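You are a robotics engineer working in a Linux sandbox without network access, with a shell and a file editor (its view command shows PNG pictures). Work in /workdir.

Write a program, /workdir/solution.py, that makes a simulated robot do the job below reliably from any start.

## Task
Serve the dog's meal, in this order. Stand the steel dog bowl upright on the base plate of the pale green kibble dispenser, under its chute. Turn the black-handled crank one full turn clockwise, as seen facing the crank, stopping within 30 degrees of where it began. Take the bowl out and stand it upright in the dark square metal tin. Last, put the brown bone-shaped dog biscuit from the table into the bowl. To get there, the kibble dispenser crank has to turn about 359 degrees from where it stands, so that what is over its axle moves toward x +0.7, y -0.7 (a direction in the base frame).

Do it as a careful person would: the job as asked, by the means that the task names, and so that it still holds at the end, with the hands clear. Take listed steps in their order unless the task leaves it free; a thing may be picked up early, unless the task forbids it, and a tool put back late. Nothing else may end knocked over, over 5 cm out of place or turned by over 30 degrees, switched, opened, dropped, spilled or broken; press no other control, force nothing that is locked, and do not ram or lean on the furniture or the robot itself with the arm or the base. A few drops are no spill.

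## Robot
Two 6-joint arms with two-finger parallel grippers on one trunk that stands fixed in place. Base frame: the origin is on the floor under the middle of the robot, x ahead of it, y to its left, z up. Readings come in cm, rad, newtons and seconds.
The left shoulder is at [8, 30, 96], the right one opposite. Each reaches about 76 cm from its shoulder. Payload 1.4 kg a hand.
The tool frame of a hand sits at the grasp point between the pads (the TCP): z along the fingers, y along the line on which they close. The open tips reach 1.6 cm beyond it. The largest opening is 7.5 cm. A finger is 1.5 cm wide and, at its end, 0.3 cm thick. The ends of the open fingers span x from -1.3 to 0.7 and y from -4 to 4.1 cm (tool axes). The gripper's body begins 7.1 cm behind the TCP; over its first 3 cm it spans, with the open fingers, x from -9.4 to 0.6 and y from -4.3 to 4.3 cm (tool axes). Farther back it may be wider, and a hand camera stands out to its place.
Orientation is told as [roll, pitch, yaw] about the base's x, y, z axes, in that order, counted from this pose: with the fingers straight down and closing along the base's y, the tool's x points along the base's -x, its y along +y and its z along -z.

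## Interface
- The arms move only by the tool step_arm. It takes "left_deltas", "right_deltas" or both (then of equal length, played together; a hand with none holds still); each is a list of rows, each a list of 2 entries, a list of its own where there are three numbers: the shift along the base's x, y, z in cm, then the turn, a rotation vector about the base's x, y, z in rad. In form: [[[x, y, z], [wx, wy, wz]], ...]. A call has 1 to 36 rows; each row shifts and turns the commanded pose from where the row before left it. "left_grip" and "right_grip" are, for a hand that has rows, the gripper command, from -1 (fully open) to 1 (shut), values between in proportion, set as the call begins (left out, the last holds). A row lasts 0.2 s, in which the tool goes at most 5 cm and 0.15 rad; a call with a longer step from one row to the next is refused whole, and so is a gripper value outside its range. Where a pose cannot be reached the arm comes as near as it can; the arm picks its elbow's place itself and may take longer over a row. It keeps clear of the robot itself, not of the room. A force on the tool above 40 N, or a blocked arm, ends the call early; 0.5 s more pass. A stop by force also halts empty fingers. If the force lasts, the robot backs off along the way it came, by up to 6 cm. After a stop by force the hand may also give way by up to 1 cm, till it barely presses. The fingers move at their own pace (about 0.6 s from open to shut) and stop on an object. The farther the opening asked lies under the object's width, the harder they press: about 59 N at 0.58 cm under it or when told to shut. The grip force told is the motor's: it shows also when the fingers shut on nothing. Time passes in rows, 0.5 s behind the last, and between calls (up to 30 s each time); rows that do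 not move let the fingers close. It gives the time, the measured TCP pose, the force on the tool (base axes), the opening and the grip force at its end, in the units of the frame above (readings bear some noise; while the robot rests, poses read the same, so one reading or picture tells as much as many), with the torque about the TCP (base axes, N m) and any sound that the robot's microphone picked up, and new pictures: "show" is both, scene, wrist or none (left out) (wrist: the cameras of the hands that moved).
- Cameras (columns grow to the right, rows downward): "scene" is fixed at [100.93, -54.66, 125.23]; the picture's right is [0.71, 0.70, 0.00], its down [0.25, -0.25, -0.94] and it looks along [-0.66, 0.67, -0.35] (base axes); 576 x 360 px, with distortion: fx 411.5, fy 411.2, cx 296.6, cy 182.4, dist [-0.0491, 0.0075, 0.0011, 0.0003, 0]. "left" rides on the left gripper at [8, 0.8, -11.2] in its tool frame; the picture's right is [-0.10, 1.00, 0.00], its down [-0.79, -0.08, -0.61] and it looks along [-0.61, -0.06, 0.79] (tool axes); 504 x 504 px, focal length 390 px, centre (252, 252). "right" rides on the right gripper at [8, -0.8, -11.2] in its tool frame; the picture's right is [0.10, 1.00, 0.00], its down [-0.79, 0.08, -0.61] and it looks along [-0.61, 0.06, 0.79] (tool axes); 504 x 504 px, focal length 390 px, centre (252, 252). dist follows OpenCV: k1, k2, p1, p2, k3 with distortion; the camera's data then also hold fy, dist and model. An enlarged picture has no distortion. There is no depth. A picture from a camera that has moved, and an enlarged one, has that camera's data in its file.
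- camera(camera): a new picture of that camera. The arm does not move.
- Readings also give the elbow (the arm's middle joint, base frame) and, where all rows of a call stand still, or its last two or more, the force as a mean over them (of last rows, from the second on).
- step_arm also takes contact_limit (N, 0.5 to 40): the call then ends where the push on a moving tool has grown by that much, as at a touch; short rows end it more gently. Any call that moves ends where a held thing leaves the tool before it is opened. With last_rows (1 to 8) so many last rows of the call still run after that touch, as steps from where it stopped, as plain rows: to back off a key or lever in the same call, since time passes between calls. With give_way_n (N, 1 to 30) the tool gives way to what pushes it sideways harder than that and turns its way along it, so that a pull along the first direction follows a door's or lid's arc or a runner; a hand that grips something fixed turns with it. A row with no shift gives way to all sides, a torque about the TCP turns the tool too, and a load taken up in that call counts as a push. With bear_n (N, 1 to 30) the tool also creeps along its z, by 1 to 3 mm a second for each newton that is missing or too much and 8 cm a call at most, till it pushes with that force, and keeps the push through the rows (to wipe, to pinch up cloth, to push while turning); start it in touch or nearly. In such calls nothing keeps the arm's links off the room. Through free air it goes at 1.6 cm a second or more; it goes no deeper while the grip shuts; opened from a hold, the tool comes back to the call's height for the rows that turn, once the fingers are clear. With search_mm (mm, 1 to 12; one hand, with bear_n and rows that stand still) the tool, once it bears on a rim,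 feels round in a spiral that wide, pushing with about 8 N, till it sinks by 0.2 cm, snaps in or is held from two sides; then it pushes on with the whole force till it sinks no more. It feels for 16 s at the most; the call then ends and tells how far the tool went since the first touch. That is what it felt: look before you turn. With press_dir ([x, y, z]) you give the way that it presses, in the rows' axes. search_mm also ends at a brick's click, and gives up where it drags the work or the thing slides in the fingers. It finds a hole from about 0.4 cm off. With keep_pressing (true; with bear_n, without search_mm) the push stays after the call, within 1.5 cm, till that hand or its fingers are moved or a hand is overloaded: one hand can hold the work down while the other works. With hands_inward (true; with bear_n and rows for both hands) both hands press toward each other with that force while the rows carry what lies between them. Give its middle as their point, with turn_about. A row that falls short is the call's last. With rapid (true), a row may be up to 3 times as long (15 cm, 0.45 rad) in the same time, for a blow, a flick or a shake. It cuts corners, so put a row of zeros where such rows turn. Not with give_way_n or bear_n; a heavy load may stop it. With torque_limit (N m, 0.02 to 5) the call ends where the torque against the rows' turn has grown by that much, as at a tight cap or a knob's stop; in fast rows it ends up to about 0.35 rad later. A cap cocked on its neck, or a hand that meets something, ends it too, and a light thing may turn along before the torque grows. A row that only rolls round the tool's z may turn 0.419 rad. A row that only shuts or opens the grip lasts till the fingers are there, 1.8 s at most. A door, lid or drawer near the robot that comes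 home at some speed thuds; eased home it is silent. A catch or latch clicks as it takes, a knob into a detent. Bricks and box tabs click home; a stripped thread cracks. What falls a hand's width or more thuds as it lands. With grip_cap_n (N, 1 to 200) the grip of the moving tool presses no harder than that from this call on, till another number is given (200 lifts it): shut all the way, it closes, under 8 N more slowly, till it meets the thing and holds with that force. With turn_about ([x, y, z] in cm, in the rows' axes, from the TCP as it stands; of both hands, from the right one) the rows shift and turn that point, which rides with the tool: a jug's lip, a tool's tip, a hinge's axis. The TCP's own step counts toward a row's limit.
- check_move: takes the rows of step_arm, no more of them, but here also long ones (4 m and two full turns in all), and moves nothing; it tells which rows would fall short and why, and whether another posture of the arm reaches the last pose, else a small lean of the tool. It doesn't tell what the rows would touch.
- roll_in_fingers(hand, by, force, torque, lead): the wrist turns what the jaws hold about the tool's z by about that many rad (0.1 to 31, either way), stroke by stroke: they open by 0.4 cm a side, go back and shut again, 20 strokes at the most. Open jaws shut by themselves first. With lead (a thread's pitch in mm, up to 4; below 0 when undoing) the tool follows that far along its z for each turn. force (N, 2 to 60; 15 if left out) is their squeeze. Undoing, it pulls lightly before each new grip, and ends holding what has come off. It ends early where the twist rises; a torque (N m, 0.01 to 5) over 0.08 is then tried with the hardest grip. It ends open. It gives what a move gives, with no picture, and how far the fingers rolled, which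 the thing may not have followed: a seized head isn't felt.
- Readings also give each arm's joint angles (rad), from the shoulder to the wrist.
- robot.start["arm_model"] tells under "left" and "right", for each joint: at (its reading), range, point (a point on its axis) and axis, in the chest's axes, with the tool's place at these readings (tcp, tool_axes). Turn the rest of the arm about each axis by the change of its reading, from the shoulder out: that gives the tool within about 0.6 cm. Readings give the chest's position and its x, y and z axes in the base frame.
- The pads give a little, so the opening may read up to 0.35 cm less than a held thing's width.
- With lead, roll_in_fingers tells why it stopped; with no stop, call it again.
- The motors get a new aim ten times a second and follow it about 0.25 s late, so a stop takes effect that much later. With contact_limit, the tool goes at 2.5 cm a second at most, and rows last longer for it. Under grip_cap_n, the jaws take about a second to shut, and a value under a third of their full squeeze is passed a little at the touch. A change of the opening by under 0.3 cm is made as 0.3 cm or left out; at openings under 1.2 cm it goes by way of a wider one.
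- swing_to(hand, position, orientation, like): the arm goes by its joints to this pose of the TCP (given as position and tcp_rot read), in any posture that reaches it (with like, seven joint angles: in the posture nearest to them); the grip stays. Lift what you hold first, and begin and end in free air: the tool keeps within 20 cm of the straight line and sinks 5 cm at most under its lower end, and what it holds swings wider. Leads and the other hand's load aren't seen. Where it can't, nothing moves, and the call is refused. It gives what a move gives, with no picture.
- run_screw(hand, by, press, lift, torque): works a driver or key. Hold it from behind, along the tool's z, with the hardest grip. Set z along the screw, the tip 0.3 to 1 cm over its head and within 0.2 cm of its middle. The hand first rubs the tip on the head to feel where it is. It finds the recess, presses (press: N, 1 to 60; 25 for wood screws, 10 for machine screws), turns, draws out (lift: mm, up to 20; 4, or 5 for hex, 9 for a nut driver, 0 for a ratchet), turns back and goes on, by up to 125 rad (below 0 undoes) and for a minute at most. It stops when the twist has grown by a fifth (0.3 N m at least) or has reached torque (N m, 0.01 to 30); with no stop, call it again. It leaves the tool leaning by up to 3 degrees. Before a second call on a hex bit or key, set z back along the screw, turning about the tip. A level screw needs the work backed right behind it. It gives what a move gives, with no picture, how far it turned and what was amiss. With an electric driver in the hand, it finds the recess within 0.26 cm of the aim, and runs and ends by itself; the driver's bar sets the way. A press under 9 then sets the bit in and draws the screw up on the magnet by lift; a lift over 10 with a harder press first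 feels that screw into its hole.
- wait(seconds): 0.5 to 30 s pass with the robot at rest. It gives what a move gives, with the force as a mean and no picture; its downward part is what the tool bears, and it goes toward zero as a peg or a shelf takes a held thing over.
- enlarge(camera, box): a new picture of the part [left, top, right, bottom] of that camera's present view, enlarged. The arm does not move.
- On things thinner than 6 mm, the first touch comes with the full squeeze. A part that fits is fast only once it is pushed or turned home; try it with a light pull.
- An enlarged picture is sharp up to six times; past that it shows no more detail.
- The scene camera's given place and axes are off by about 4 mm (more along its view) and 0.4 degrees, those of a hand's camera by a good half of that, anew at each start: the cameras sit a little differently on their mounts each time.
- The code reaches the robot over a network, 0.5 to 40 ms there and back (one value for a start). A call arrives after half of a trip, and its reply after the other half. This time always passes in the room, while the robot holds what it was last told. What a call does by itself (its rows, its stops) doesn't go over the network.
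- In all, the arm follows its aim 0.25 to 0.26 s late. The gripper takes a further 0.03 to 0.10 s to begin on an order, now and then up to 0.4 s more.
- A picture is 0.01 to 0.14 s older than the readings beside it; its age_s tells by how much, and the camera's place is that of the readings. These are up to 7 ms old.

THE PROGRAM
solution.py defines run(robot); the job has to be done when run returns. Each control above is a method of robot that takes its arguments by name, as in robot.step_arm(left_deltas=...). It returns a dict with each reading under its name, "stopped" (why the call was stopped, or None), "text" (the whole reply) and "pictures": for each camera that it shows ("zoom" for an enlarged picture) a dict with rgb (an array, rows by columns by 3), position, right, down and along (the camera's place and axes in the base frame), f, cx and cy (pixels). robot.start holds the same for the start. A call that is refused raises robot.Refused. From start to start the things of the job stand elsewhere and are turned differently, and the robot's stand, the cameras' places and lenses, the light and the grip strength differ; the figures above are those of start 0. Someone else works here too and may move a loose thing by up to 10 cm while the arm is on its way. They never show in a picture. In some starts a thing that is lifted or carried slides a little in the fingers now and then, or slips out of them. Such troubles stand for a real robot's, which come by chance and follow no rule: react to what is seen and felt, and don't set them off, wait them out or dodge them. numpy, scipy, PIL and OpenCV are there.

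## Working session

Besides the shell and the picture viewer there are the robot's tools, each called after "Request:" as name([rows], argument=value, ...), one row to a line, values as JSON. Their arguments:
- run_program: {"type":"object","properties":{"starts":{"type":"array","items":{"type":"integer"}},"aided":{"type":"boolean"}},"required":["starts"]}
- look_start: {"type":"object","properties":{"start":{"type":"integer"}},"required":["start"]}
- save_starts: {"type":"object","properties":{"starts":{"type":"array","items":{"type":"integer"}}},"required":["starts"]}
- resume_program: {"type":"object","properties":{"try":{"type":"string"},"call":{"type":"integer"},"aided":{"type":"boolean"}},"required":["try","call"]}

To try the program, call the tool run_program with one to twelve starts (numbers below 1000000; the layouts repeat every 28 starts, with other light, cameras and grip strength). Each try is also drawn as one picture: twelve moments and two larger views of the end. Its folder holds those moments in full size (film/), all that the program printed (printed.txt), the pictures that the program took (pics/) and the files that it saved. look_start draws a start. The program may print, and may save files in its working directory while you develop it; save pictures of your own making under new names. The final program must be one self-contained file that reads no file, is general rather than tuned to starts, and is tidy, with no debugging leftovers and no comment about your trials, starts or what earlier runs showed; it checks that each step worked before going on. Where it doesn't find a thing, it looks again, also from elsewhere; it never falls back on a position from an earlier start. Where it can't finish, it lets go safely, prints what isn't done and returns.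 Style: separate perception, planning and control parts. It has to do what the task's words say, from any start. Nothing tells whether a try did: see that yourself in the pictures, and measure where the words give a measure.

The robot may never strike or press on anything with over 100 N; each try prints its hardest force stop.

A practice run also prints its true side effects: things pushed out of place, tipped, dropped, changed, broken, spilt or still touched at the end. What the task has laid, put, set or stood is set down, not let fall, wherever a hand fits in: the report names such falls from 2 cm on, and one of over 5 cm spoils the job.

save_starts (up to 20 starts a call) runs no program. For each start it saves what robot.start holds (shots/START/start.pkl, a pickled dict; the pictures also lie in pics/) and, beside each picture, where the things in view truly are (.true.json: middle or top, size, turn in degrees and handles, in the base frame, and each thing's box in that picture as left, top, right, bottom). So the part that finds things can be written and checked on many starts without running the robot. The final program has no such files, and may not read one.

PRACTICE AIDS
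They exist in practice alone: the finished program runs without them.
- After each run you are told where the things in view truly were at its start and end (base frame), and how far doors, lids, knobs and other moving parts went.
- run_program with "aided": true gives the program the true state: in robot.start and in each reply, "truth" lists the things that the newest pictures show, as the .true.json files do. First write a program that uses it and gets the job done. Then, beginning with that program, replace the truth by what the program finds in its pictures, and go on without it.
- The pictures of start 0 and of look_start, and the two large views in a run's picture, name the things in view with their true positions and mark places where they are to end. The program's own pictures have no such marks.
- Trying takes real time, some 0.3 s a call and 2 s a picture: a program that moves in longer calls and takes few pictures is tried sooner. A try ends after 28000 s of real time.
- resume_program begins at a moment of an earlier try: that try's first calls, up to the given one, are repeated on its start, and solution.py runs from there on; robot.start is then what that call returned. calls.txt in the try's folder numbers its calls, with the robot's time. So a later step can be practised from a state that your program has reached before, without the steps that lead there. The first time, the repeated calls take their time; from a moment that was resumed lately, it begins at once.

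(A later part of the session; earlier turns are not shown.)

```bash
cd /workdir; cat src/p2b_world.py
```

```text
def finger_contour():
    """The edges of the fully open fingers that the hand's camera sees against the room, in the tool frame."""
    outer = np.array([(0.66, 4.08, 0.96), (0.66, 4.6, -1.29), (0.66, 5.63, -3.79)])
    inner = np.array([(-0.74, 3.75, 0.91), (-2.59, 3.75, -1.14), (-4.04, 3.75, -2.94)])
    return np.concatenate([edge_samples(line[:-1] * flip, line[1:] * flip, np.array([-0.3, 4, -2]) * flip, 0.3)
                           for flip in ((1, 1, 1), (1, -1, 1)) for line in (outer, inner)])


def bowl_contour(eye):
    """The bowl's rim, and as much of its floor's edge as shows over the rim, in the bowl's frame."""
    floor = BOWL_FLOOR.rim()
    at_rim = floor[:, 0] + (eye - floor[:, 0]) * BOWL_HEIGHT / max(eye[Z], BOWL_HEIGHT)
    return np.concatenate([BOWL.rim(), floor[np.hypot(at_rim[:, X], at_rim[:, Y]) < BOWL_RADIUS - 0.5]])


def held_bowl_contour(eye):
    """The same, finer and with the bowl's outline, for an eye that is close to it and may be level with its rim."""
    rim, outline = NEAR_BOWL.rim(), NEAR_BOWL.outline(eye)
    far = rim[:, 0, :2] @ eye[:2] < BOWL_RADIUS ** 2
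    parts = [rim[~far], outline[outline[:, 0, Z] < BOWL_HEIGHT - 0.1]]
    if eye[Z] > BOWL_HEIGHT + 0.4:
        parts += [rim[far][::2], bowl_contour(eye)[len(BOWL.top):]]
    return np.concatenate(parts)


def tin_contour(eye):
    return TIN.rim()


def dispenser_contour(eye):
    outlines = [(solid, solid.outline(eye)) for solid in DISPENSER]
    return np.concatenate([outline[~hidden(eye, outline[:, 0], [other for other in DISPENSER + HOPPER if other is not solid])]
                           for solid, outline in outlines])


class World:
    """What is known of the things on the table, and how pictures bring that up to date."""
    STANDING = np.array([20, 20, 0.05, deg(0.2), deg(0.2), 1.0])  # spread of a pose round its first guess
    UNMOVED = np.array([0.4, 0.4, 0.1, deg(0.5), deg(0.5), 0.01])
    LEANING = np.array([20, 20, 1.0, deg(8), deg(8), 0.001])
    HELD = np.array([1.2, 0.2, 1.2, deg(4), deg(7), deg(4)])  # in the tool frame
    CLOSE_VIEW = 48.0

    def __init__(self, start):
        self.kinematics = {side: Kinematics(start, side) for side in SIDES}
        self.calibration = Calibration(self.kinematics)
        self.given_mount = {side: inverse(read_tool(start, side)) @ camera_pose(start["pictures"][side]) for side in SIDES}
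        self.mount, self.mount_shifts = dict(self.given_mount), {side: [] for side in SIDES}
        self.lens = {side: Lens(start["pictures"][side]) for side in SIDES}
        for side in SIDES:
            self.lens[side].cover_hand(self.mount[side], FULL_OPENING)
        self.dispenser_found = False
        self.crank_angle, self.crank_sighting, self.crank_least = 0.0, 0.0, -np.pi  # angles count on over whole turns
        self.tin = self.bowl = self.biscuit = None
        self.sought_in_vain = defaultdict(list)

    @property
    def dispenser(self):
        return self.calibration.dispenser() if self.dispenser_found else None

    crank = dispenser

    def hand(self, side, opening):
        return hand_balls(opening, place(self.mount[side]))

    def arm_balls(self, side, readings):
        arm = self.calibration.true_arm(side)
        joints = arm.joints(self.calibration.true_tool(side, read_tool(readings, side)))
        return arm.balls(joints, self.hand(side, readings[side + "_width"]))

    def solids(self, *names):
        """The solids of those of the named things whose place is known."""
        axle = self.dispenser @ CRANK_AXLE @ turn(Y, self.crank_angle) if self.dispenser_found else None
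        parts = {"dispenser": (self.dispenser, DISPENSER + HOPPER), "crank": (axle, CRANK),
                 "tin": (self.tin, TIN_WALLS), "bowl": (self.bowl, [BOWL]), "biscuit": (self.biscuit, [BISCUIT]),
                 "bowl walls": (self.bowl, BOWL_WALLS)}
        return [solid.moved(parts[name][0]) for name in names if parts[name][0] is not None for solid in parts[name][1]]

    def marks(self, name):
        """Points that a picture should show for the thing to be fitted."""
        points = {"dispenser": np.vstack([PLATE.rim()[::4, 0], DISPENSER[2].rim()[::2, 0]]), "tin": TIN.rim()[::4, 0],
                  "bowl": BOWL.rim()[::3, 0], "biscuit": np.vstack([circle(4.0, BISCUIT_HEIGHT, corners=10), BISCUIT.top])}
        points["crank"] = np.vstack([points["dispenser"][::2], place(handle_root(np.arange(0, 6.2, 0.2)) @ shift(y=-4))])
        return apply(getattr(self, name), points[name])

    def forget(self, name):
        if name in ("dispenser", "crank"):
            self.dispenser_found = False
            self.calibration.loosen_dispenser(30)
        else:
            self.sought_in_vain[name].append(place(getattr(self, name)))
            setattr(self, name, None)

    def credible(self, name, view, point):
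        """Where a thing has been sought in vain, only a close view of it counts."""
        doubted = any(np.linalg.norm(point - earlier) < 5 for earlier in self.sought_in_vain[name])
        return not doubted or np.linalg.norm(point - place(self.camera(view))) < self.CLOSE_VIEW

    def support_height(self, point):
        """The height of what a thing would stand on there: the plate, the tin's floor or the table."""
        for pose, half, height in ((self.dispenser, 12, PLATE_HEIGHT), (self.tin, TIN_HALF, TIN_FLOOR)):
            if pose is not None and np.abs(apply(inverse(pose), [point])[0, :2]).max() < half:
                return TABLE_HEIGHT + height
        return TABLE_HEIGHT

    def seat(self, seat):
        return shift(*place(getattr(self, seat.thing) @ seat.offset))

    def bowl_stands_on(self, seat):
        return apart(self.bowl, self.seat(seat)) < seat.tolerance and tilt(self.bowl) < deg(3)

    # ---- cameras

    def view(self, picture, source, readings):
        """The picture with the robot masked out. A hand's picture also shows how the camera sits to the fingers."""
        view = View(picture, source)
        if source in SIDES:
            opening = readings[source + "_width"]
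            if opening > FULL_OPENING - 0.1 and len(self.mount_shifts[source]) < 7:
                self.measure_mount(view)
            view.cover_hand(self.mount[source], opening)
            self.calibration.forget_play(source, self.read_of(view))
        for side in SIDES:
            if side != source:
                view.cover_balls(self.camera(view), *self.arm_balls(side, readings))
        return view

    def measure_mount(self, view):
        side, contour = view.source, finger_contour()
        fit = Fit(view, lambda x: (shift(*x.T) @ self.given_mount[side], np.eye(4)), lambda *_: contour,
                  np.zeros(3), np.zeros(3), np.eye(3) * 0.5 ** 2, (5, 3, 2, 2))
        if fit.holds(30, 0.6):
            self.mount_shifts[side].append(fit.x)
            self.mount[side] = shift(*np.median(self.mount_shifts[side], 0)) @ self.given_mount[side]

    def camera(self, view, x=None):
        """Where the camera truly was."""
        if view.source == "scene":
            return nudged(view.read_pose, (self.calibration.x if x is None else x)[..., Calibration.SLOTS["scene"]])
        return self.calibration.true_tool(view.source, self.read_of(view), x) @ self.mount[view.source]

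    def read_of(self, view):
        """The tool's pose as it was read when its camera took the picture."""
        return view.read_pose @ inverse(self.given_mount[view.source])

    def slack(self, view):
        """How far out of shape a thing may seem in this view."""
        return 0.5 if view.source == "scene" else float(np.clip(45 * self.calibration.doubt(view.source), 0.3, 1.5))

    def reaches(self, view, pose, slack):
        """Shrinking search distances in grains, from what the slack comes to at that pose."""
        widest = 1.5 * slack / max(view.ROUGHNESS, np.linalg.norm(place(pose) - place(self.camera(view))) / view.focal)
        return np.geomspace(np.clip(widest, 6, 40), 3, 6).astype(int).tolist() + [3]

    # ---- the things

    def find_dispenser(self, view, track=False):
        """Fit the dispenser near where it is believed to be, or else anywhere; this also calibrates the camera's arm."""
        belief, camera, guesses, fits = self.calibration, self.camera(view), [], []
        if not track:
            plates = search_rim(view, camera, PLATE, TABLE_HEIGHT, deg(np.arange(0, 90, 3)), self.slack(view))
            guesses = search_paint(view, camera, 3) + [plate @ turn(Z, k * np.pi / 2) for plate in plates for k in range(4)]
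        if self.dispenser_found:
            alike = [guess for guess in guesses if abs(wrap(heading(guess) - heading(self.dispenser))) < deg(30)]
            fits = [self.fit_dispenser(view, guess, 0) for guess in [self.dispenser] + alike]
            fits = [fit for fit in fits if fit.holds(50, 0.4) and self.painted(view, fit, 0)]
        if not fits:
            fits = [self.fit_dispenser(view, guess, 30) for guess in guesses]
            fits = [fit for fit in fits if fit.holds(100, 0.55) and self.painted(view, fit, 10)]
        if fits:
            belief.take(max(fits, key=lambda fit: fit.matched))
            belief.loosen_dispenser(0.5 if view.source == "scene" else 0.05)
            self.dispenser_found = True
        return bool(fits)

    def fit_dispenser(self, view, guess, looseness):
        belief, slot = copy.copy(self.calibration), Calibration.SLOTS["dispenser"]
        belief.loosen_dispenser(looseness)
        x = belief.x.copy()
        x[slot] = *place(guess)[:2], belief.x[slot][2] + wrap(heading(guess) - belief.x[slot][2])
        return Fit(view, lambda x: (self.camera(view, x), belief.dispenser(x)), self.unhidden(dispenser_contour, ["bowl"]),
                   x, x if looseness else belief.x, belief.covariance, self.reaches(view, guess, self.slack(view) + 0.5))

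    def painted(self, view, fit, least):
        """Whether the fitted dispenser is green as far as it shows, with at least so many points on each part."""
        for points, share in ((TOWER_POINTS, 0.75), (PLATE_POINTS, 0.4)):
            points = apply(fit.pose, points)
            pixels = view.project(fit.camera, points)
            shown = (sample(view.free, pixels) > 0.99) & ~hidden(place(fit.camera), points, self.solids("bowl"))
            if (sample(view.green, pixels) * shown).sum() < max(least, share * shown.sum() - 2):
                return False
        return True

    def unhidden(self, own_contour, hidden_by):
        """A contour for a Fit, without what the named things hide of it."""
        others = self.solids(*hidden_by)

        def contour(camera, pose):
            samples = own_contour(place(inverse(pose) @ camera))
            return samples[~hidden(place(camera), apply(pose, samples[:, 0]), others)]

        return contour

    def find_crank(self, view):
        """Read the crank's angle from where its black handle shows. An unexpected angle counts only when seen twice."""
        camera, angles, scores = self.camera(view), self.crank_least + deg(np.arange(0, 360, 1.5)), []
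        for pose in self.dispenser @ handle_root(angles):
            outline = HANDLE.outline(apply(inverse(pose), [place(camera)])[0])[:, 0]
            inner, outer = (view.project(camera, apply(pose, HANDLE.middle + size * (outline - HANDLE.middle)))
                            for size in (0.6, 1.3))
            free = sample(view.free, inner) * sample(view.free, outer)
            darker = np.tanh((sample(view.brightness, outer) - sample(view.brightness, inner)) / 0.6)
            scores.append((darker * free)[sample(view.redness, inner) < 0.15].sum() / max(free.sum(), 0.7 * len(free)))
        scores = np.array(scores) - 0.15 * (np.abs(angles - self.crank_angle) > deg(45))
        if scores.max() < 0.5:
            return False
        on_peak = (scores > 0.9 * scores.max()) & (np.abs(angles - angles[scores.argmax()]) < deg(20))
        earlier, self.crank_sighting = self.crank_sighting, angles[on_peak].mean()
        if min(abs(self.crank_sighting - self.crank_angle), abs(self.crank_sighting - earlier)) > deg(35):
            return False
        self.crank_angle = self.crank_sighting
        return True

    def expect_crank(self, angle):
        """Take note of a push that should have turned the crank on to that angle."""
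        self.crank_least = self.crank_angle - deg(60)
        self.crank_angle = self.crank_sighting = angle

    def fit_thing(self, view, own_contour, guess, spread, hidden_by, slack):
        """Fit a loose thing's pose, and the calibration with it."""
        belief = self.calibration
        mean = np.r_[belief.x, np.zeros(6)]
        covariance = np.diag(np.r_[belief.x * 0, spread ** 2])
        covariance[:-6, :-6] = belief.covariance
        return Fit(view, lambda x: (self.camera(view, x), nudged(guess, x[..., -6:])), self.unhidden(own_contour, hidden_by),
                   mean, mean, covariance, self.reaches(view, guess, slack))

    def find_tin(self, view):
        guesses = search_rim(view, self.camera(view), TIN, TABLE_HEIGHT, deg(np.arange(0, 90, 3)), self.slack(view), 3)
        fits = [self.fit_thing(view, tin_contour, guess, self.STANDING, ["dispenser", "bowl"], self.slack(view) + 0.3)
                for guess in guesses + ([] if self.tin is None else [self.tin])]
        fits = [fit for fit in fits if fit.holds(60) and self.free_of_dispenser(fit.pose, 16)
                and self.credible("tin", view, place(fit.pose))
                and self.share(view, fit, block(8, 8, 0, TIN_HEIGHT), (view.redness < 0.14) & (view.brightness < 5)) > 0.7
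                and self.share(view, fit, block(11.5, 11.5, 0, TIN_HEIGHT), view.redness > 0.14) > 0.5]
        if fits:
            self.tin = max(fits, key=lambda fit: fit.matched).pose
        return bool(fits)

    def free_of_dispenser(self, pose, half):
        return self.dispenser is None or np.abs(place(inverse(self.dispenser) @ pose)[:2]).max() > half

    @staticmethod
    def share(view, fit, solid, mask):
        """The share of the solid's top edge, placed as in the fit, that lies on the mask."""
        pixels = view.project(fit.camera, apply(fit.pose, solid.rim()[:, 0]))
        free = sample(view.free, pixels)
        return (sample(mask.astype(np.float32), pixels) * free).sum() / max(free.sum(), 10)

    def find_bowl(self, view):
        """Fit the bowl standing on the table, the plate or the tin; near its last place it may also lean on an edge."""
        guesses = search_rim(view, self.camera(view), BOWL, TABLE_HEIGHT + TIN_FLOOR, [0.0], self.slack(view) + 0.2, 3)
        guesses += [] if self.bowl is None else [self.bowl]
        guesses = [shift(*place(guess)[:2], self.support_height(place(guess))) for guess in guesses]

        def near(pose, distance):
            return self.bowl is not None and apart(pose, self.bowl) < distance

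        def fitted(guess, spread):
            return self.fit_thing(view, bowl_contour, guess, spread, ["dispenser"], self.slack(view) + 0.4)

        share = 0.72 if view.source == "scene" else 0.65  # from afar, a patterned floor has an edge almost everywhere
        fits = [fitted(guess, self.STANDING) for guess in guesses]
        fits = [fit for fit in fits if fit.holds(32, share) and self.credible("bowl", view, place(fit.pose))
                or near(fit.pose, 3) and fit.holds(26, 0.5)]
        most = max([fit.matched for fit in fits], default=0)
        leaning = [fitted(guess, self.LEANING) for guess in guesses if near(guess, 12)]
        fits += [fit for fit in leaning if fit.holds(max(40, 1.2 * most)) and tilt(fit.pose) > deg(3)]
        if fits:
            self.take_bowl(max(fits, key=lambda fit: fit.matched))
        return bool(fits)

    def confirm_bowl(self, view):
        """Whether the bowl is still where it was, from as little as a short piece of its rim."""
        fit = self.fit_thing(view, bowl_contour, self.bowl, self.UNMOVED, ["dispenser"], 0.7)
        if fit.holds(12, 0.55):
            self.take_bowl(fit)
        return fit.holds(12, 0.55)

    def take_bowl(self, fit):
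        self.calibration.take(fit)
        self.bowl = fit.pose

    def find_held_bowl(self, view, taken, last):
        """The tool's pose in the frame of the bowl that it holds; since it was last seen, the bowl may have slid down."""
        def scene(x):
            return self.mount[view.source], nudged(np.eye(4), x) @ inverse(taken)

        def fitted(guess):
            return Fit(view, scene, lambda camera, pose: held_bowl_contour(place(inverse(pose) @ camera)),
                       guess, np.zeros(6), np.diag(self.HELD ** 2), (9, 7, 5, 4, 3, 3))

        def merit(fit):
            return fit.matched - 0.5 * (fit.seen - fit.matched + fit.surprise)

        best = fitted(difference(np.eye(4), inverse(last) @ taken))
        if not best.holds(45, 0.8):
            slides, swings = combinations(last[Z, 3] - taken[Z, 3] + np.array([0.7, 1.4, 2.1, 2.8]), deg([-14, -7, 0, 7, 14]))
            fits = [fitted(np.r_[-slide * taken[Z, :3], 0, swing, 0]) for slide, swing in zip(slides, swings)]
            lower = [fit for fit in fits if inverse(fit.pose)[Z, 3] > last[Z, 3] + 0.5 and merit(fit) > merit(best) + 4]
            best = max(lower, key=merit, default=best)
        return inverse(best.pose) if best.holds(14, 0.5) else last

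    def find_biscuit(self, view, least=0.78):
        """Look for the biscuit within the arms' reach."""
        camera, others = self.camera(view), self.solids("dispenser", "bowl", "tin")
        others = [solid for solid in others if solid.top[0, 2] > TABLE_HEIGHT + 2]

        def allowed(point):
            in_reach = min(np.linalg.norm((point - arm.base)[:2]) for arm in self.kinematics.values()) < 70
            return in_reach and self.credible("biscuit", view, point) and not hidden(place(camera), point[None], others)[0]

        pose, score = search_bone(view, camera, TABLE_HEIGHT, allowed)
        if score < least - 0.05 * (view.source == "scene"):
            return False
        height = self.support_height(place(pose))
        self.biscuit = pose if height == TABLE_HEIGHT else search_bone(view, camera, height, allowed)[0]
        return True

    def shows_biscuit_in_bowl(self, view):
        """Whether a patch inside the rim is much lighter and yellower than the kibble, however the biscuit lies."""
        span = np.arange(-BOWL_RADIUS, BOWL_RADIUS, 0.1)
        x, y = np.meshgrid(span, span)
        pixels = view.project(self.camera(view), apply(self.bowl, np.stack([x, y, np.full_like(x, BOWL_HEIGHT)], -1)))
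        red, green, blue = (sample(channel, pixels) for channel in cv2.split(view.rgb.astype(np.float32)))
        food = (np.hypot(x, y) < BOWL_RADIUS - 0.5) & (sample(view.free, pixels) > 0.99) & (sample(view.redness, pixels) > 0.25)
        if food.sum() < 150:
            return False
        tan = cv2.morphologyEx((red - blue) * food, cv2.MORPH_OPEN, np.ones((4, 4), np.uint8))
        light = (tan > min(1.5 * np.median((red - blue)[food]), 50)) & (green - blue > 0.46 * (red - blue))
        return light.sum() > 120


def hidden(eye, points, solids):
    covered = np.zeros(eye.shape[:-1] + points.shape[-2:-1], bool)
    for solid in solids:
        covered |= solid.hides(eye, points)
    return covered


def read_tool(readings, side):
    pose = shift(*readings[side + "_position"])
    pose[:3, :3] = Rotation.from_euler("xyz", readings[side + "_tcp_rot"]).as_matrix() @ np.diag([-1.0, 1.0, -1.0])
    return pose
```

```bash
cd /workdir; cat src/p3_planning.py src/p4_control.py
```

```text
# ======================================================================================================================
# Planning
# ======================================================================================================================

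WALL_SLANT = np.arctan2(BOWL_RADIUS - BOWL_FOOT_RADIUS, BOWL_HEIGHT)
RIM_OPENING, RIM_RELEASE, RIM_DEPTH, RIM_APPROACH, CARRY_GAP = 3.0, 2.4, 1.7, 4.6, 2.8
FORK_OPENING, FORK_DEPTH, FORK_APPROACH, HANDLE_IN_FORK = 2.9, 3.2, 7.0, np.array([-0.8, 0, -0.3])
PINCH_APPROACH, DROP_HEIGHTS = 7.0, (0.8, 1.5, 2.3, 3.1)
BOWL_BALLS = np.vstack([np.c_[circle(BOWL_RADIUS - 0.3, BOWL_HEIGHT - 0.3, corners=24), np.full(24, 0.3)],
                        np.c_[circle(BOWL_FOOT_RADIUS - 0.2, -0.4, corners=24), np.full(24, 0.3)]])  # low, as it droops

# A move of the bowl by one arm: the tool's pose in the bowl's frame, gripping and clear of the rim, and the bowl's goal.
Transfer = namedtuple("Transfer", "risk side grip approach goal")

# A way to pinch the biscuit: the hand's turn to it, the openings for taking it and for letting go, and its own risk.
Pinch = namedtuple("Pinch", "turn opening release risk")
PINCHES = (Pinch(0.0, 4.8, 3.5, 0.0), Pinch(np.pi / 2, FULL_OPENING, 6.5, 1.5))  # across the bone, and end to end

# A move of the biscuit by one arm: the tool's poses for taking it and for laying it into the bowl.
Delivery = namedtuple("Delivery", "risk side pinch pick drop")


def between(a, b, count):
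    return a + np.linspace(0, 1, count)[:, None] * (b - a)


def route(start, goal, clearance, scale, margin):
    """The shortest way found through at most two waypoints that keeps the margin, or as much as its ends have.

    Near a tight end the room has to widen like a funnel, steeply if that can be had. It works in any coordinates:
    clearance rates a stack of them, and scale turns their steps into about centimetres.
    """
    def length(way):
        return np.linalg.norm(np.diff(way, axis=0) * scale, axis=1).sum()

    end_room = np.minimum(clearance(np.array([start, goal])), margin) - 0.05

    def is_clear(way, funnel):
        points = np.concatenate([between(a, b, int(length([a, b]) / 1.2) + 2) for a, b in zip(way, way[1:])])
        from_ends = np.linalg.norm((points[:, None] - [start, goal]) * scale, axis=-1)
        return np.all(clearance(points) >= np.minimum(margin, (end_room + funnel * from_ends).min(1)))

    random = np.random.default_rng(0)
    for funnel in (0.25, 0.05):
        if is_clear([start, goal], funnel):
            return [start, goal]
        for spread, count in itertools.product((3, 7, 14), (1, 2)):
            shares = np.sort(random.uniform(size=(300, count, 1)) ** 2, 1)
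            shares[::2] = 1 - shares[::2, ::-1]
            waypoints = start + shares * (goal - start) + random.normal(size=(300, count, len(start))) * spread / scale
            waypoints = waypoints[(clearance(waypoints) >= margin).all(1)]
            for way in sorted(([start, *middle, goal] for middle in waypoints), key=length)[:40]:
                if is_clear(way, funnel):
                    return way
    return None


def rim_grip(bearing, lean, flip, depth=RIM_DEPTH):
    """Tool pose in the bowl's frame for a pinch on the wall, the fingers leaning along the rim."""
    on_wall = turn(Z, bearing) @ shift(BOWL_RADIUS - 0.05, 0, BOWL_HEIGHT) @ turn(Y, WALL_SLANT) @ shift(z=-depth)
    centred = shift(1.05 + 1.9 * lean)  # the fingers widen to one side; the middle of what touches faces the bowl's axis
    return on_wall @ turn(Z, flip * np.pi / 2) @ STRAIGHT_DOWN @ centred @ turn(Y, lean)


def fork(angle, flip, lean):
    """Tool pose in the dispenser's frame with the handle loosely between the fingers, one ahead of it and one behind."""
    return handle_root(angle) @ shift(y=-FORK_DEPTH) @ turn(X, -lean) @ turn(Y, angle + flip * np.pi) \
        @ turn(X, -np.pi / 2) @ shift(*-HANDLE_IN_FORK)


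def on_fingertips(lean):
    """Tool pose with the fingertips standing on the origin; they close along its y axis."""
    return shift(z=np.abs(np.sin(lean))) @ STRAIGHT_DOWN @ turn(Y, lean) @ shift(0.3, 0, -FINGERTIP)


def raised(pose, height):
    return shift(z=height) @ pose


def upright(coordinates, ceiling):
    """A level pose from x, y, z and heading, no higher than the ceiling."""
    x, y, z, angle = np.moveaxis(coordinates, -1, 0)
    return shift(x, y, np.minimum(z, ceiling)) @ turn(Z, angle)


class Planner:
    """Finds reachable, collision-free poses and ways for one arm in the room as it is known now."""
    ROUND_BOWL = ("dispenser", "crank", "tin", "biscuit")
    JOINT_SCALE = np.array([45.0, 40.0, 30.0, 22.0, 16.0, 10.0])

    def __init__(self, world, side, readings):
        self.world, self.side, self.arm = world, side, world.calibration.true_arm(side)
        self.now = self.arm.joints(world.calibration.true_tool(side, read_tool(readings, side)))
        self.opening = readings[side + "_width"]
        self.other_arm = world.arm_balls(other_side(side), readings)

    def obstacles(self):
        return self.world.solids("bowl", *self.ROUND_BOWL) + ([UNSEEN_DISPENSER] if self.world.dispenser is None else [])

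    def clearance(self, joints, solids, opening=FULL_OPENING, floor=TABLE_HEIGHT, with_other_arm=True):
        """Least distance of the arm from the solids, the table and the robot; negative where a joint would run out."""
        middles, radii = self.arm.balls(joints, self.world.hand(self.side, opening))
        distance = np.minimum(middles[..., 2] - floor, ROOM_HALF_WIDTH - np.abs(middles[..., 1]))
        for solid in solids + [BEAM]:
            distance = np.minimum(distance, solid.distance(middles))
        upper_arm = self.arm.base + np.linspace(0, 0.6, 4)[:, None] * (middles[..., :1, :] - self.arm.base)
        own = np.linalg.norm(middles[..., 5:, None, :] - upper_arm[..., None, :, :], axis=-1).min(-1) - 5.5
        distance[..., 5:] = np.minimum(distance[..., 5:], own)
        if with_other_arm:
            apart = cdist(middles.reshape(-1, 3), self.other_arm[0]) - self.other_arm[1] - 2
            distance = np.minimum(distance, apart.min(1).reshape(distance.shape))
        return np.minimum((distance - radii).min(-1), 60 * self.arm.leeway(joints))

    def room_at(self, tools, solids, opening, **options):
        """Clearance at each tool pose of a stack."""
        joints = self.arm.joints(tools)
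        room = np.full(joints.shape[:-1], -9.0)
        reached = self.arm.leeway(joints) > 0
        if reached.any():
            room[reached] = self.clearance(joints[reached], solids, opening, **options)
        return room

    def effort(self, tools):
        return np.linalg.norm((self.arm.joints(tools) - self.now) * self.JOINT_SCALE, axis=-1)

    def free_way(self, tool):
        """Legs of tool poses that lead there by the joints, or None. A tight end gets a short last leg of its own."""
        solids, margin = self.obstacles(), 3.0

        def clearance(joints):
            return self.clearance(joints, solids, self.opening, CRUISE_FLOOR)

        way = route(self.now, self.arm.joints(tool), clearance, self.JOINT_SCALE, margin)
        if way is None:
            return None
        last = np.linalg.norm((way[-2] - way[-1]) * self.JOINT_SCALE)
        if clearance(way[-1][None])[0] < margin and last > 10:
            way.insert(-1, way[-1] + (way[-2] - way[-1]) * 7 / last)
        return [self.arm.tool(between(a, b, 30)) for a, b in zip(way, way[1:])]

    def rest_pose(self):
        outward = np.sign(self.arm.base[1])
        return shift(27, self.arm.base[1] + 4 * outward, 100) @ turn(Z, 0.19 * outward) @ turn(Y, -deg(12)) @ STRAIGHT_DOWN

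    def lookouts(self, points, hidden_by, distances, off_vertical, avoid=(), aims=None):
        """Tool poses from which the camera sees the most of the points, best first, each with what it sees."""
        aims = points.mean(0)[None] if aims is None else aims
        aim, bearing, slant, roll, distance = combinations(
            range(len(aims)), deg([-50, -25, 0, 25, 50]), deg(off_vertical), deg([-80, -40, 0, 40, 80]), distances)
        aim = aims[aim]
        bearing = bearing + np.arctan2(aim[:, 1] - self.arm.base[1], aim[:, 0] - self.arm.base[0])
        cameras = shift(*aim.T) @ turn(Z, bearing) @ turn(Y, -slant) @ STRAIGHT_DOWN @ turn(Z, roll + np.pi / 2) \
            @ shift(z=-distance) @ turn(X, -deg(17))
        tools = cameras @ inverse(self.world.mount[self.side])
        usable = self.room_at(tools, self.obstacles(), FULL_OPENING, floor=CRUISE_FLOOR) > 3.5
        if not usable.any():
            return []
        tools, cameras, lens = tools[usable], cameras[usable], self.world.lens[self.side]
        sight = np.linalg.norm(points - place(cameras)[:, None], axis=-1)
        seen = (sample(lens.free, lens.project(cameras, points)) > 0.99) & (sight < 1.4 * max(distances))
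        seen &= ~hidden(place(cameras), points, self.world.solids(*hidden_by) + [BEAM])
        merit = seen.sum(1) / max(seen.sum(1).max(), 1) - self.effort(tools) / 400 - distance[usable] / 300
        for earlier in avoid:
            merit -= 0.5 * (np.linalg.norm(place(cameras) - place(earlier @ self.world.mount[self.side]), axis=1) < 8)
        return [(tools[i], seen[i]) for i in np.argsort(-merit)[:8] if seen[i].any()]

    def risk_at(self, stages, solids, **options):
        """How tight it is to pass through stages of (tool poses, opening): 0 if roomy, infinite if impossible."""
        room = np.min([self.room_at(tools, solids + [BEAM_GUARD], opening, with_other_arm=False, **options)
                       for tools, opening in stages], 0)
        leeway = np.min([self.arm.leeway(self.arm.joints(tools)) for tools, _ in stages], 0)
        return np.where(room > 0.5, np.maximum(2 - room, 0) ** 2 / 2 + 1.5 * np.maximum(1 - leeway / 0.3, 0) ** 2, np.inf)

    def lifted(self, bowl):
        """The bowl held level above that pose, high enough to leave it."""
        in_tin = self.world.tin is not None and np.abs(place(inverse(self.world.tin) @ bowl)[..., :2]).max() < TIN_HALF + 5
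        return shift(*np.moveaxis(place(bowl)[..., :2], -1, 0), TABLE_HEIGHT + (TIN_HEIGHT if in_tin else PLATE_HEIGHT)
                     + CARRY_GAP) @ turn(Z, heading(bowl))

    def bowl_transfers(self, bowl, goal, inset=0.0):
        """For each lean and flip of the hand the easiest pinch that serves at both places, best first."""
        lean, flip = combinations(deg(np.arange(-60, 1, 5)), [-1, 1])
        bearings, solids = deg(np.arange(0, 360, 5)), self.world.solids(*self.ROUND_BOWL)
        grips, approaches = (rim_grip(bearings, lean[:, None], flip[:, None], RIM_DEPTH - rise) for rise in (0, RIM_APPROACH))
        goals = goal @ shift(-inset * np.cos(bearings), -inset * np.sin(bearings))
        at_start, at_goal = (self.risk_at([(end @ grips, opening), (end @ approaches, opening), (self.lifted(end) @ grips, 1.0)],
                                          solids) for end, opening in ((bowl, RIM_OPENING), (goals, RIM_RELEASE)))
        swing = wrap(bearings - bearings[:, None])
        transfers = []
        for i in range(len(lean)):
            risk = at_start[i, :, None] + at_goal[i] + 0.4 * swing ** 2 + ((lean[i] + deg(20)) / deg(40)) ** 2
            j, k = np.unravel_index(np.argmin(risk), risk.shape)
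            if np.isfinite(risk[j, k]) and abs(swing[j, k]) < deg(120):
                transfers.append(Transfer(risk[j, k], self.side, grips[i, j], approaches[i, j], goals[k] @ turn(Z, swing[j, k])))
        return sorted(transfers, key=lambda transfer: transfer.risk)

    def carry_way(self, bowl, goal, tool_in_bowl):
        """Level poses of the held bowl, a short move apart, that bring it from above one pose to above another; or None."""
        solids, bowl, goal = self.world.solids(*self.ROUND_BOWL), self.lifted(bowl), self.lifted(goal)
        ceiling = TABLE_HEIGHT + TIN_HEIGHT + CARRY_GAP + 0.8

        def clearance(coordinates):
            bowls = upright(coordinates, ceiling)
            middles = apply(bowls, BOWL_BALLS[:, :3])
            room = np.min([middles[..., 2] - TABLE_HEIGHT] + [solid.distance(middles) for solid in solids + [BEAM]], 0)
            return np.minimum((room - BOWL_BALLS[:, 3]).min(-1), self.room_at(bowls @ tool_in_bowl, solids, 1.0))

        start = np.r_[place(bowl), heading(bowl)]
        end = np.r_[place(goal), start[3] + wrap(heading(goal) - start[3])]
        scale = np.array([1, 1, 2, 12])
        way = route(start, end, clearance, scale, 1.8)
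        if way is None:
            return None
        legs = [between(a, b, int(np.linalg.norm((b - a) * scale) / 5.5) + 2)[1:] for a, b in zip(way, way[1:])]
        return upright(np.vstack([start, *legs]), ceiling)

    def levelling_grip(self, seen, taken, bowls):
        """The grip to reckon with after the bowl has slid: level as far as the arm has room to, and else held higher."""
        slant = difference(seen, taken)[3:] * (1, 1, 0)
        grips = np.array([shift(z=BOWL_FOOT_RADIUS * share * np.linalg.norm(slant))
                          @ nudged(np.eye(4), np.r_[0, 0, 0, share * slant]) @ seen for share in (0, 0.5, 1)])
        room = self.room_at(bowls @ grips[:, None], self.world.solids(*self.ROUND_BOWL), 1.0).min(1)
        return grips[np.argmax(np.minimum(room, 0.5) - (0, 0.05, 0.1))]

    def crank_stroke(self, remaining):
        """The fork that takes the crank farthest of the remaining way: how far, with which flip and lean; or None."""
        lean, flip = combinations(deg([8, 0, 16, 24]), [0, 1])
        wanted = remaining if remaining < deg(200) else np.pi
        travel = np.r_[-deg(5), np.linspace(0, wanted, 19), wanted + deg(12)]
        tools = self.world.dispenser @ fork(self.world.crank_angle + travel, flip[:, None], lean[:, None])
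        solids = self.world.solids("dispenser", "tin", "bowl")
        withdrawn = self.world.dispenser @ shift(y=-FORK_APPROACH) @ inverse(self.world.dispenser) @ tools
        fits = self.room_at(tools, solids, FORK_OPENING, with_other_arm=False) > 1.0
        fits &= self.arm.leeway(self.arm.joints(tools)) > deg(6)
        ends = self.room_at(withdrawn, solids, FULL_OPENING, with_other_arm=False) > 1.0
        usable = np.cumprod(fits, 1)[:, 2:] * ends[:, 1:-1] * ends[:, 1:2]
        lengths = (usable * travel[1:-1]).max(1)
        best = np.argmax(lengths - np.abs(lean - deg(8)))
        return (lengths[best], flip[best], lean[best]) if lengths[best] > 0 else None

    def easiest_stands(self, spots, leans, opening, things):
        """For each lean the easiest of the spots to stand the fingertips on, the higher the worse: tool poses and risks."""
        tools = spots @ on_fingertips(leans[:, None])
        stages = [(raised(tools, share * PINCH_APPROACH), opening) for share in (0, 0.5, 1)]
        risk = self.risk_at(stages, self.world.solids(*things), floor=TABLE_HEIGHT - 3)
        risk += self.effort(tools) / 100 + 1.5 * (place(spots)[:, Z] - place(spots)[:, Z].min())
        return tools[np.arange(len(leans)), risk.argmin(1)], risk.min(1)

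    def delivery(self, pinch):
        """The easiest way to bring the biscuit into the bowl with that pinch, leaning alike at both places."""
        leans = deg(np.arange(-65, 31, 5))
        picks, pick_risk = self.easiest_stands(self.world.biscuit @ turn(Z, pinch.turn + deg([0, 180])), leans, pinch.opening,
                                               ("dispenser", "crank", "tin", "bowl"))
        yaw, along, height = combinations(deg(np.arange(0, 360, 12)), [-2.2, -1.1, 0, 1.1], DROP_HEIGHTS)
        drops, drop_risk = self.easiest_stands(self.world.bowl @ turn(Z, yaw) @ shift(along, 0, height), leans, pinch.release,
                                               ("dispenser", "crank", "tin", "bowl walls"))
        risk = (pick_risk + (leans / deg(45)) ** 2)[:, None] + drop_risk + ((leans - leans[:, None]) / deg(25)) ** 2
        i, j = np.unravel_index(np.argmin(risk), risk.shape)
        return Delivery(risk[i, j] + pinch.risk, self.side, pinch, picks[i], drops[j])


def plan_delivery(planners, in_use, tried):
    """The best delivery of the biscuit, or None; what has been tried in vain counts as riskier."""
    def risk(delivery):
        return delivery.risk + (delivery.side != in_use) + tried.count((delivery.side, delivery.pinch))

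    best = min((planner.delivery(pinch) for planner in planners for pinch in PINCHES), key=risk)
    return best if np.isfinite(best.risk) else None


def plan_bowl_move(world, planners, seat, spare_place, in_use):
    """The ways for one arm to bring the bowl to its seat, or else to a place on the table where it can be taken anew.

    Returns the transfers, best first, and whether they end on the seat.
    """
    def risk(transfers):
        return transfers[0].risk + 0.4 * (transfers[0].side != in_use) if transfers else np.inf

    def easiest(bowl, goal, inset=0.0):
        return min((planner.bowl_transfers(bowl, goal, inset) for planner in planners), key=risk)

    best = easiest(world.bowl, world.seat(seat), seat.inset)
    least, direct = risk(best), True
    solids = world.solids(*Planner.ROUND_BOWL)
    for dx, dy in [(0, 0), (0, -6), (0, 6), (-6, 0), (6, 0), (-6, -6), (-6, 6), (0, -12), (0, 12)]:
        spot, detour = shift(*place(spare_place)[:2] + (dx, dy), TABLE_HEIGHT), 2.0 + np.hypot(dx, dy) / 6
        room = min(solid.distance(apply(spot, BOWL_BALLS[:, :3] * (1, 1, 0) + (0, 0, 0.5))).min() for solid in solids)
        if detour + 0.5 < least and room > 2 and apart(spot, world.bowl) > 12:
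            first = easiest(world.bowl, spot)
            total = detour + risk(first) + risk(easiest(spot, world.seat(seat), seat.inset))
            if total < least:
                best, least, direct = first, total, False
    return best, direct

# ======================================================================================================================
# Control
# ======================================================================================================================


class Setback(Exception):
    """A step did not go as planned; it may be tried again after a fresh look."""


def in_rows(step):
    """A step cut into equal, gentle rows."""
    count = int(max(np.linalg.norm(step[:3]) / 1.5, np.linalg.norm(step[3:]) / 0.13)) + 1
    return [step / count] * count


class Link:
    """The robot, with its latest readings."""

    def __init__(self, robot):
        self.robot, self.readings = robot, dict(robot.start)

    def call(self, name, **arguments):
        try:
            reply = getattr(self.robot, name)(**arguments)
        except self.robot.Refused as refusal:
            raise Setback(f"the robot refused {name}: {refusal}") from refusal
        self.readings.update(reply)
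        return reply


class Arm:
    """Moves one arm through true tool poses, allowing for the errors that the calibration has found."""
    ROW_TIME, ROWS_PER_CALL = 0.2, 36
    CRANK_STEP, MOST_LEAD = deg(13), 6.0

    def __init__(self, link, world, side):
        self.link, self.world, self.side = link, world, side

    @property
    def tool(self):
        return self.world.calibration.true_tool(self.side, read_tool(self.link.readings, self.side))

    @property
    def opening(self):
        return self.link.readings[self.side + "_width"]

    def planner(self):
        return Planner(self.world, self.side, self.link.readings)

    def as_read(self, tools):
        """What the motors read when the tool truly has these poses."""
        return self.world.kinematics[self.side].tool(self.world.calibration.read_joints(self.side, tools))

    def play(self, steps, **options):
        """Send rows of (shift, turn). Returns why the robot stopped early, or None."""
        for first in range(0, len(steps), self.ROWS_PER_CALL):
            rows = [[list(map(float, step[:3])), list(map(float, step[3:]))] for step in steps[first:first + self.ROWS_PER_CALL]]
            stopped = self.link.call("step_arm", **{self.side + "_deltas": rows}, **options)["stopped"]
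            if stopped:
                return stopped
        return None

    def rows(self, tools, speed):
        """Rows that lead from the present reading through the poses, starting and ending gently."""
        poses = [read_tool(self.link.readings, self.side), *self.as_read(tools)]
        steps = np.array([difference(a, b) for a, b in zip(poses, poses[1:])])
        times = np.maximum(np.linalg.norm(steps[:, :3], axis=1) / speed,
                           np.linalg.norm(steps[:, 3:], axis=1) / min(0.62, speed / 22)) + 1e-6
        clock = np.r_[0, np.cumsum(times)]
        count = int(np.ceil(clock[-1] / self.ROW_TIME))
        pace = np.array([0.3, 0.7] + [1.0] * (count - 2) + [0.7, 0.3] if count > 2 else [1.0] * count)
        marks = np.r_[0, np.cumsum(pace)] / pace.sum() * clock[-1]
        index = np.clip(np.searchsorted(clock, marks) - 1, 0, len(steps) - 1)
        stations = [nudged(poses[i], steps[i] * (mark - clock[i]) / times[i]) for i, mark in zip(index, marks)]
        return [difference(a, b) for a, b in zip(stations, stations[1:])]

    def follow(self, tools, speed, **options):
        stopped = self.play(self.rows(tools, speed), **options)
        if stopped:
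            raise Setback(f"the {self.side} arm was stopped: {stopped}")

    def move(self, tool, speed=8.0, **options):
        self.follow(tool[None], speed, **options)

    def settle(self, tool, within=0.2, tries=2):
        """Take up what friction and sag have left of a move."""
        for _ in range(tries):
            left = difference(self.tool, tool)
            if np.linalg.norm(left[:3]) < within and np.linalg.norm(left[3:]) < deg(1):
                return
            self.move(tool, 4.0)

    def reach(self, tool, speed=8.0, within=0.4):
        self.move(tool, speed)
        self.settle(tool, within)

    def travel(self, tool, speed=20.0):
        """Go there by a planned way; False if there is none."""
        legs = self.planner().free_way(tool)
        for leg in legs or []:
            self.follow(leg, speed)
        return bool(legs)

    def lower(self, tool, above, beyond=0.0, speed=4.0):
        """Go down from above to a pose, and that much beyond so as to rest on what is there. Returns how far short it stays.

        Friction takes up part of a move that reverses the joints, so only the second one tells whether the way is free.
        """
        way = place(above) - place(tool)
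        near = shift(*1.5 * way / way[Z]) @ tool
        self.move(near, 2 * speed)
        self.settle(near, tries=1)
        if place(self.tool)[Z] - place(near)[Z] < 1.0:
            self.settle(near, tries=1)
            self.move(raised(tool, -beyond), speed)
            if place(self.tool)[Z] - place(tool)[Z] > 0.4:
                self.move(raised(tool, -beyond / 2), speed)
        return place(self.tool)[Z] - place(tool)[Z]

    def push_round(self, axle, forks, angle, end):
        """Push a crank's handle on to the end angle, and return the angle reached; forks(angle) is the tool's pose.

        The arm is soft, so its command runs ahead along the tangent by as much as the last step fell short.
        """
        command, lead, stalls = self.tool, 0.0, 0
        for _ in range(60):
            aim = min(angle + self.CRANK_STEP, end)
            tangent = (axle @ turn(Y, aim))[:3, :3] @ (0, 0, -1)
            wanted = shift(*lead * tangent) @ forks(aim)
            if self.play(in_rows(difference(self.as_read(command), self.as_read(wanted)))):
                command = self.tool
                break
            command, handle = wanted, apply(inverse(axle) @ self.tool, [HANDLE_IN_FORK])[0]
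            gain = wrap(np.arctan2(-handle[2], handle[0]) - angle)
            angle += gain
            lead = np.clip((place(command) - place(self.tool)) @ tangent, 0, self.MOST_LEAD)
            stalls = stalls + 1 if lead == self.MOST_LEAD and gain < deg(1) else 0
            if angle > end - deg(4) or stalls > 3:
                break
        self.play(in_rows(difference(self.as_read(command), self.as_read(self.tool))))
        return angle

    def set_fingers(self, opening, force=200):
        if abs(self.opening - opening) < 0.15:
            return
        self.play([np.zeros(6)] * 2, **{self.side + "_grip": float(1 - 2 * opening / FULL_OPENING)}, grip_cap_n=force)
        for _ in range(4):
            before = self.opening
            self.play([np.zeros(6)])
            if abs(self.opening - before) < 0.05:
                return

    def look(self):
        picture = self.link.call("camera", camera=self.side)["pictures"][self.side]
        return self.world.view(picture, self.side, self.link.readings)
```

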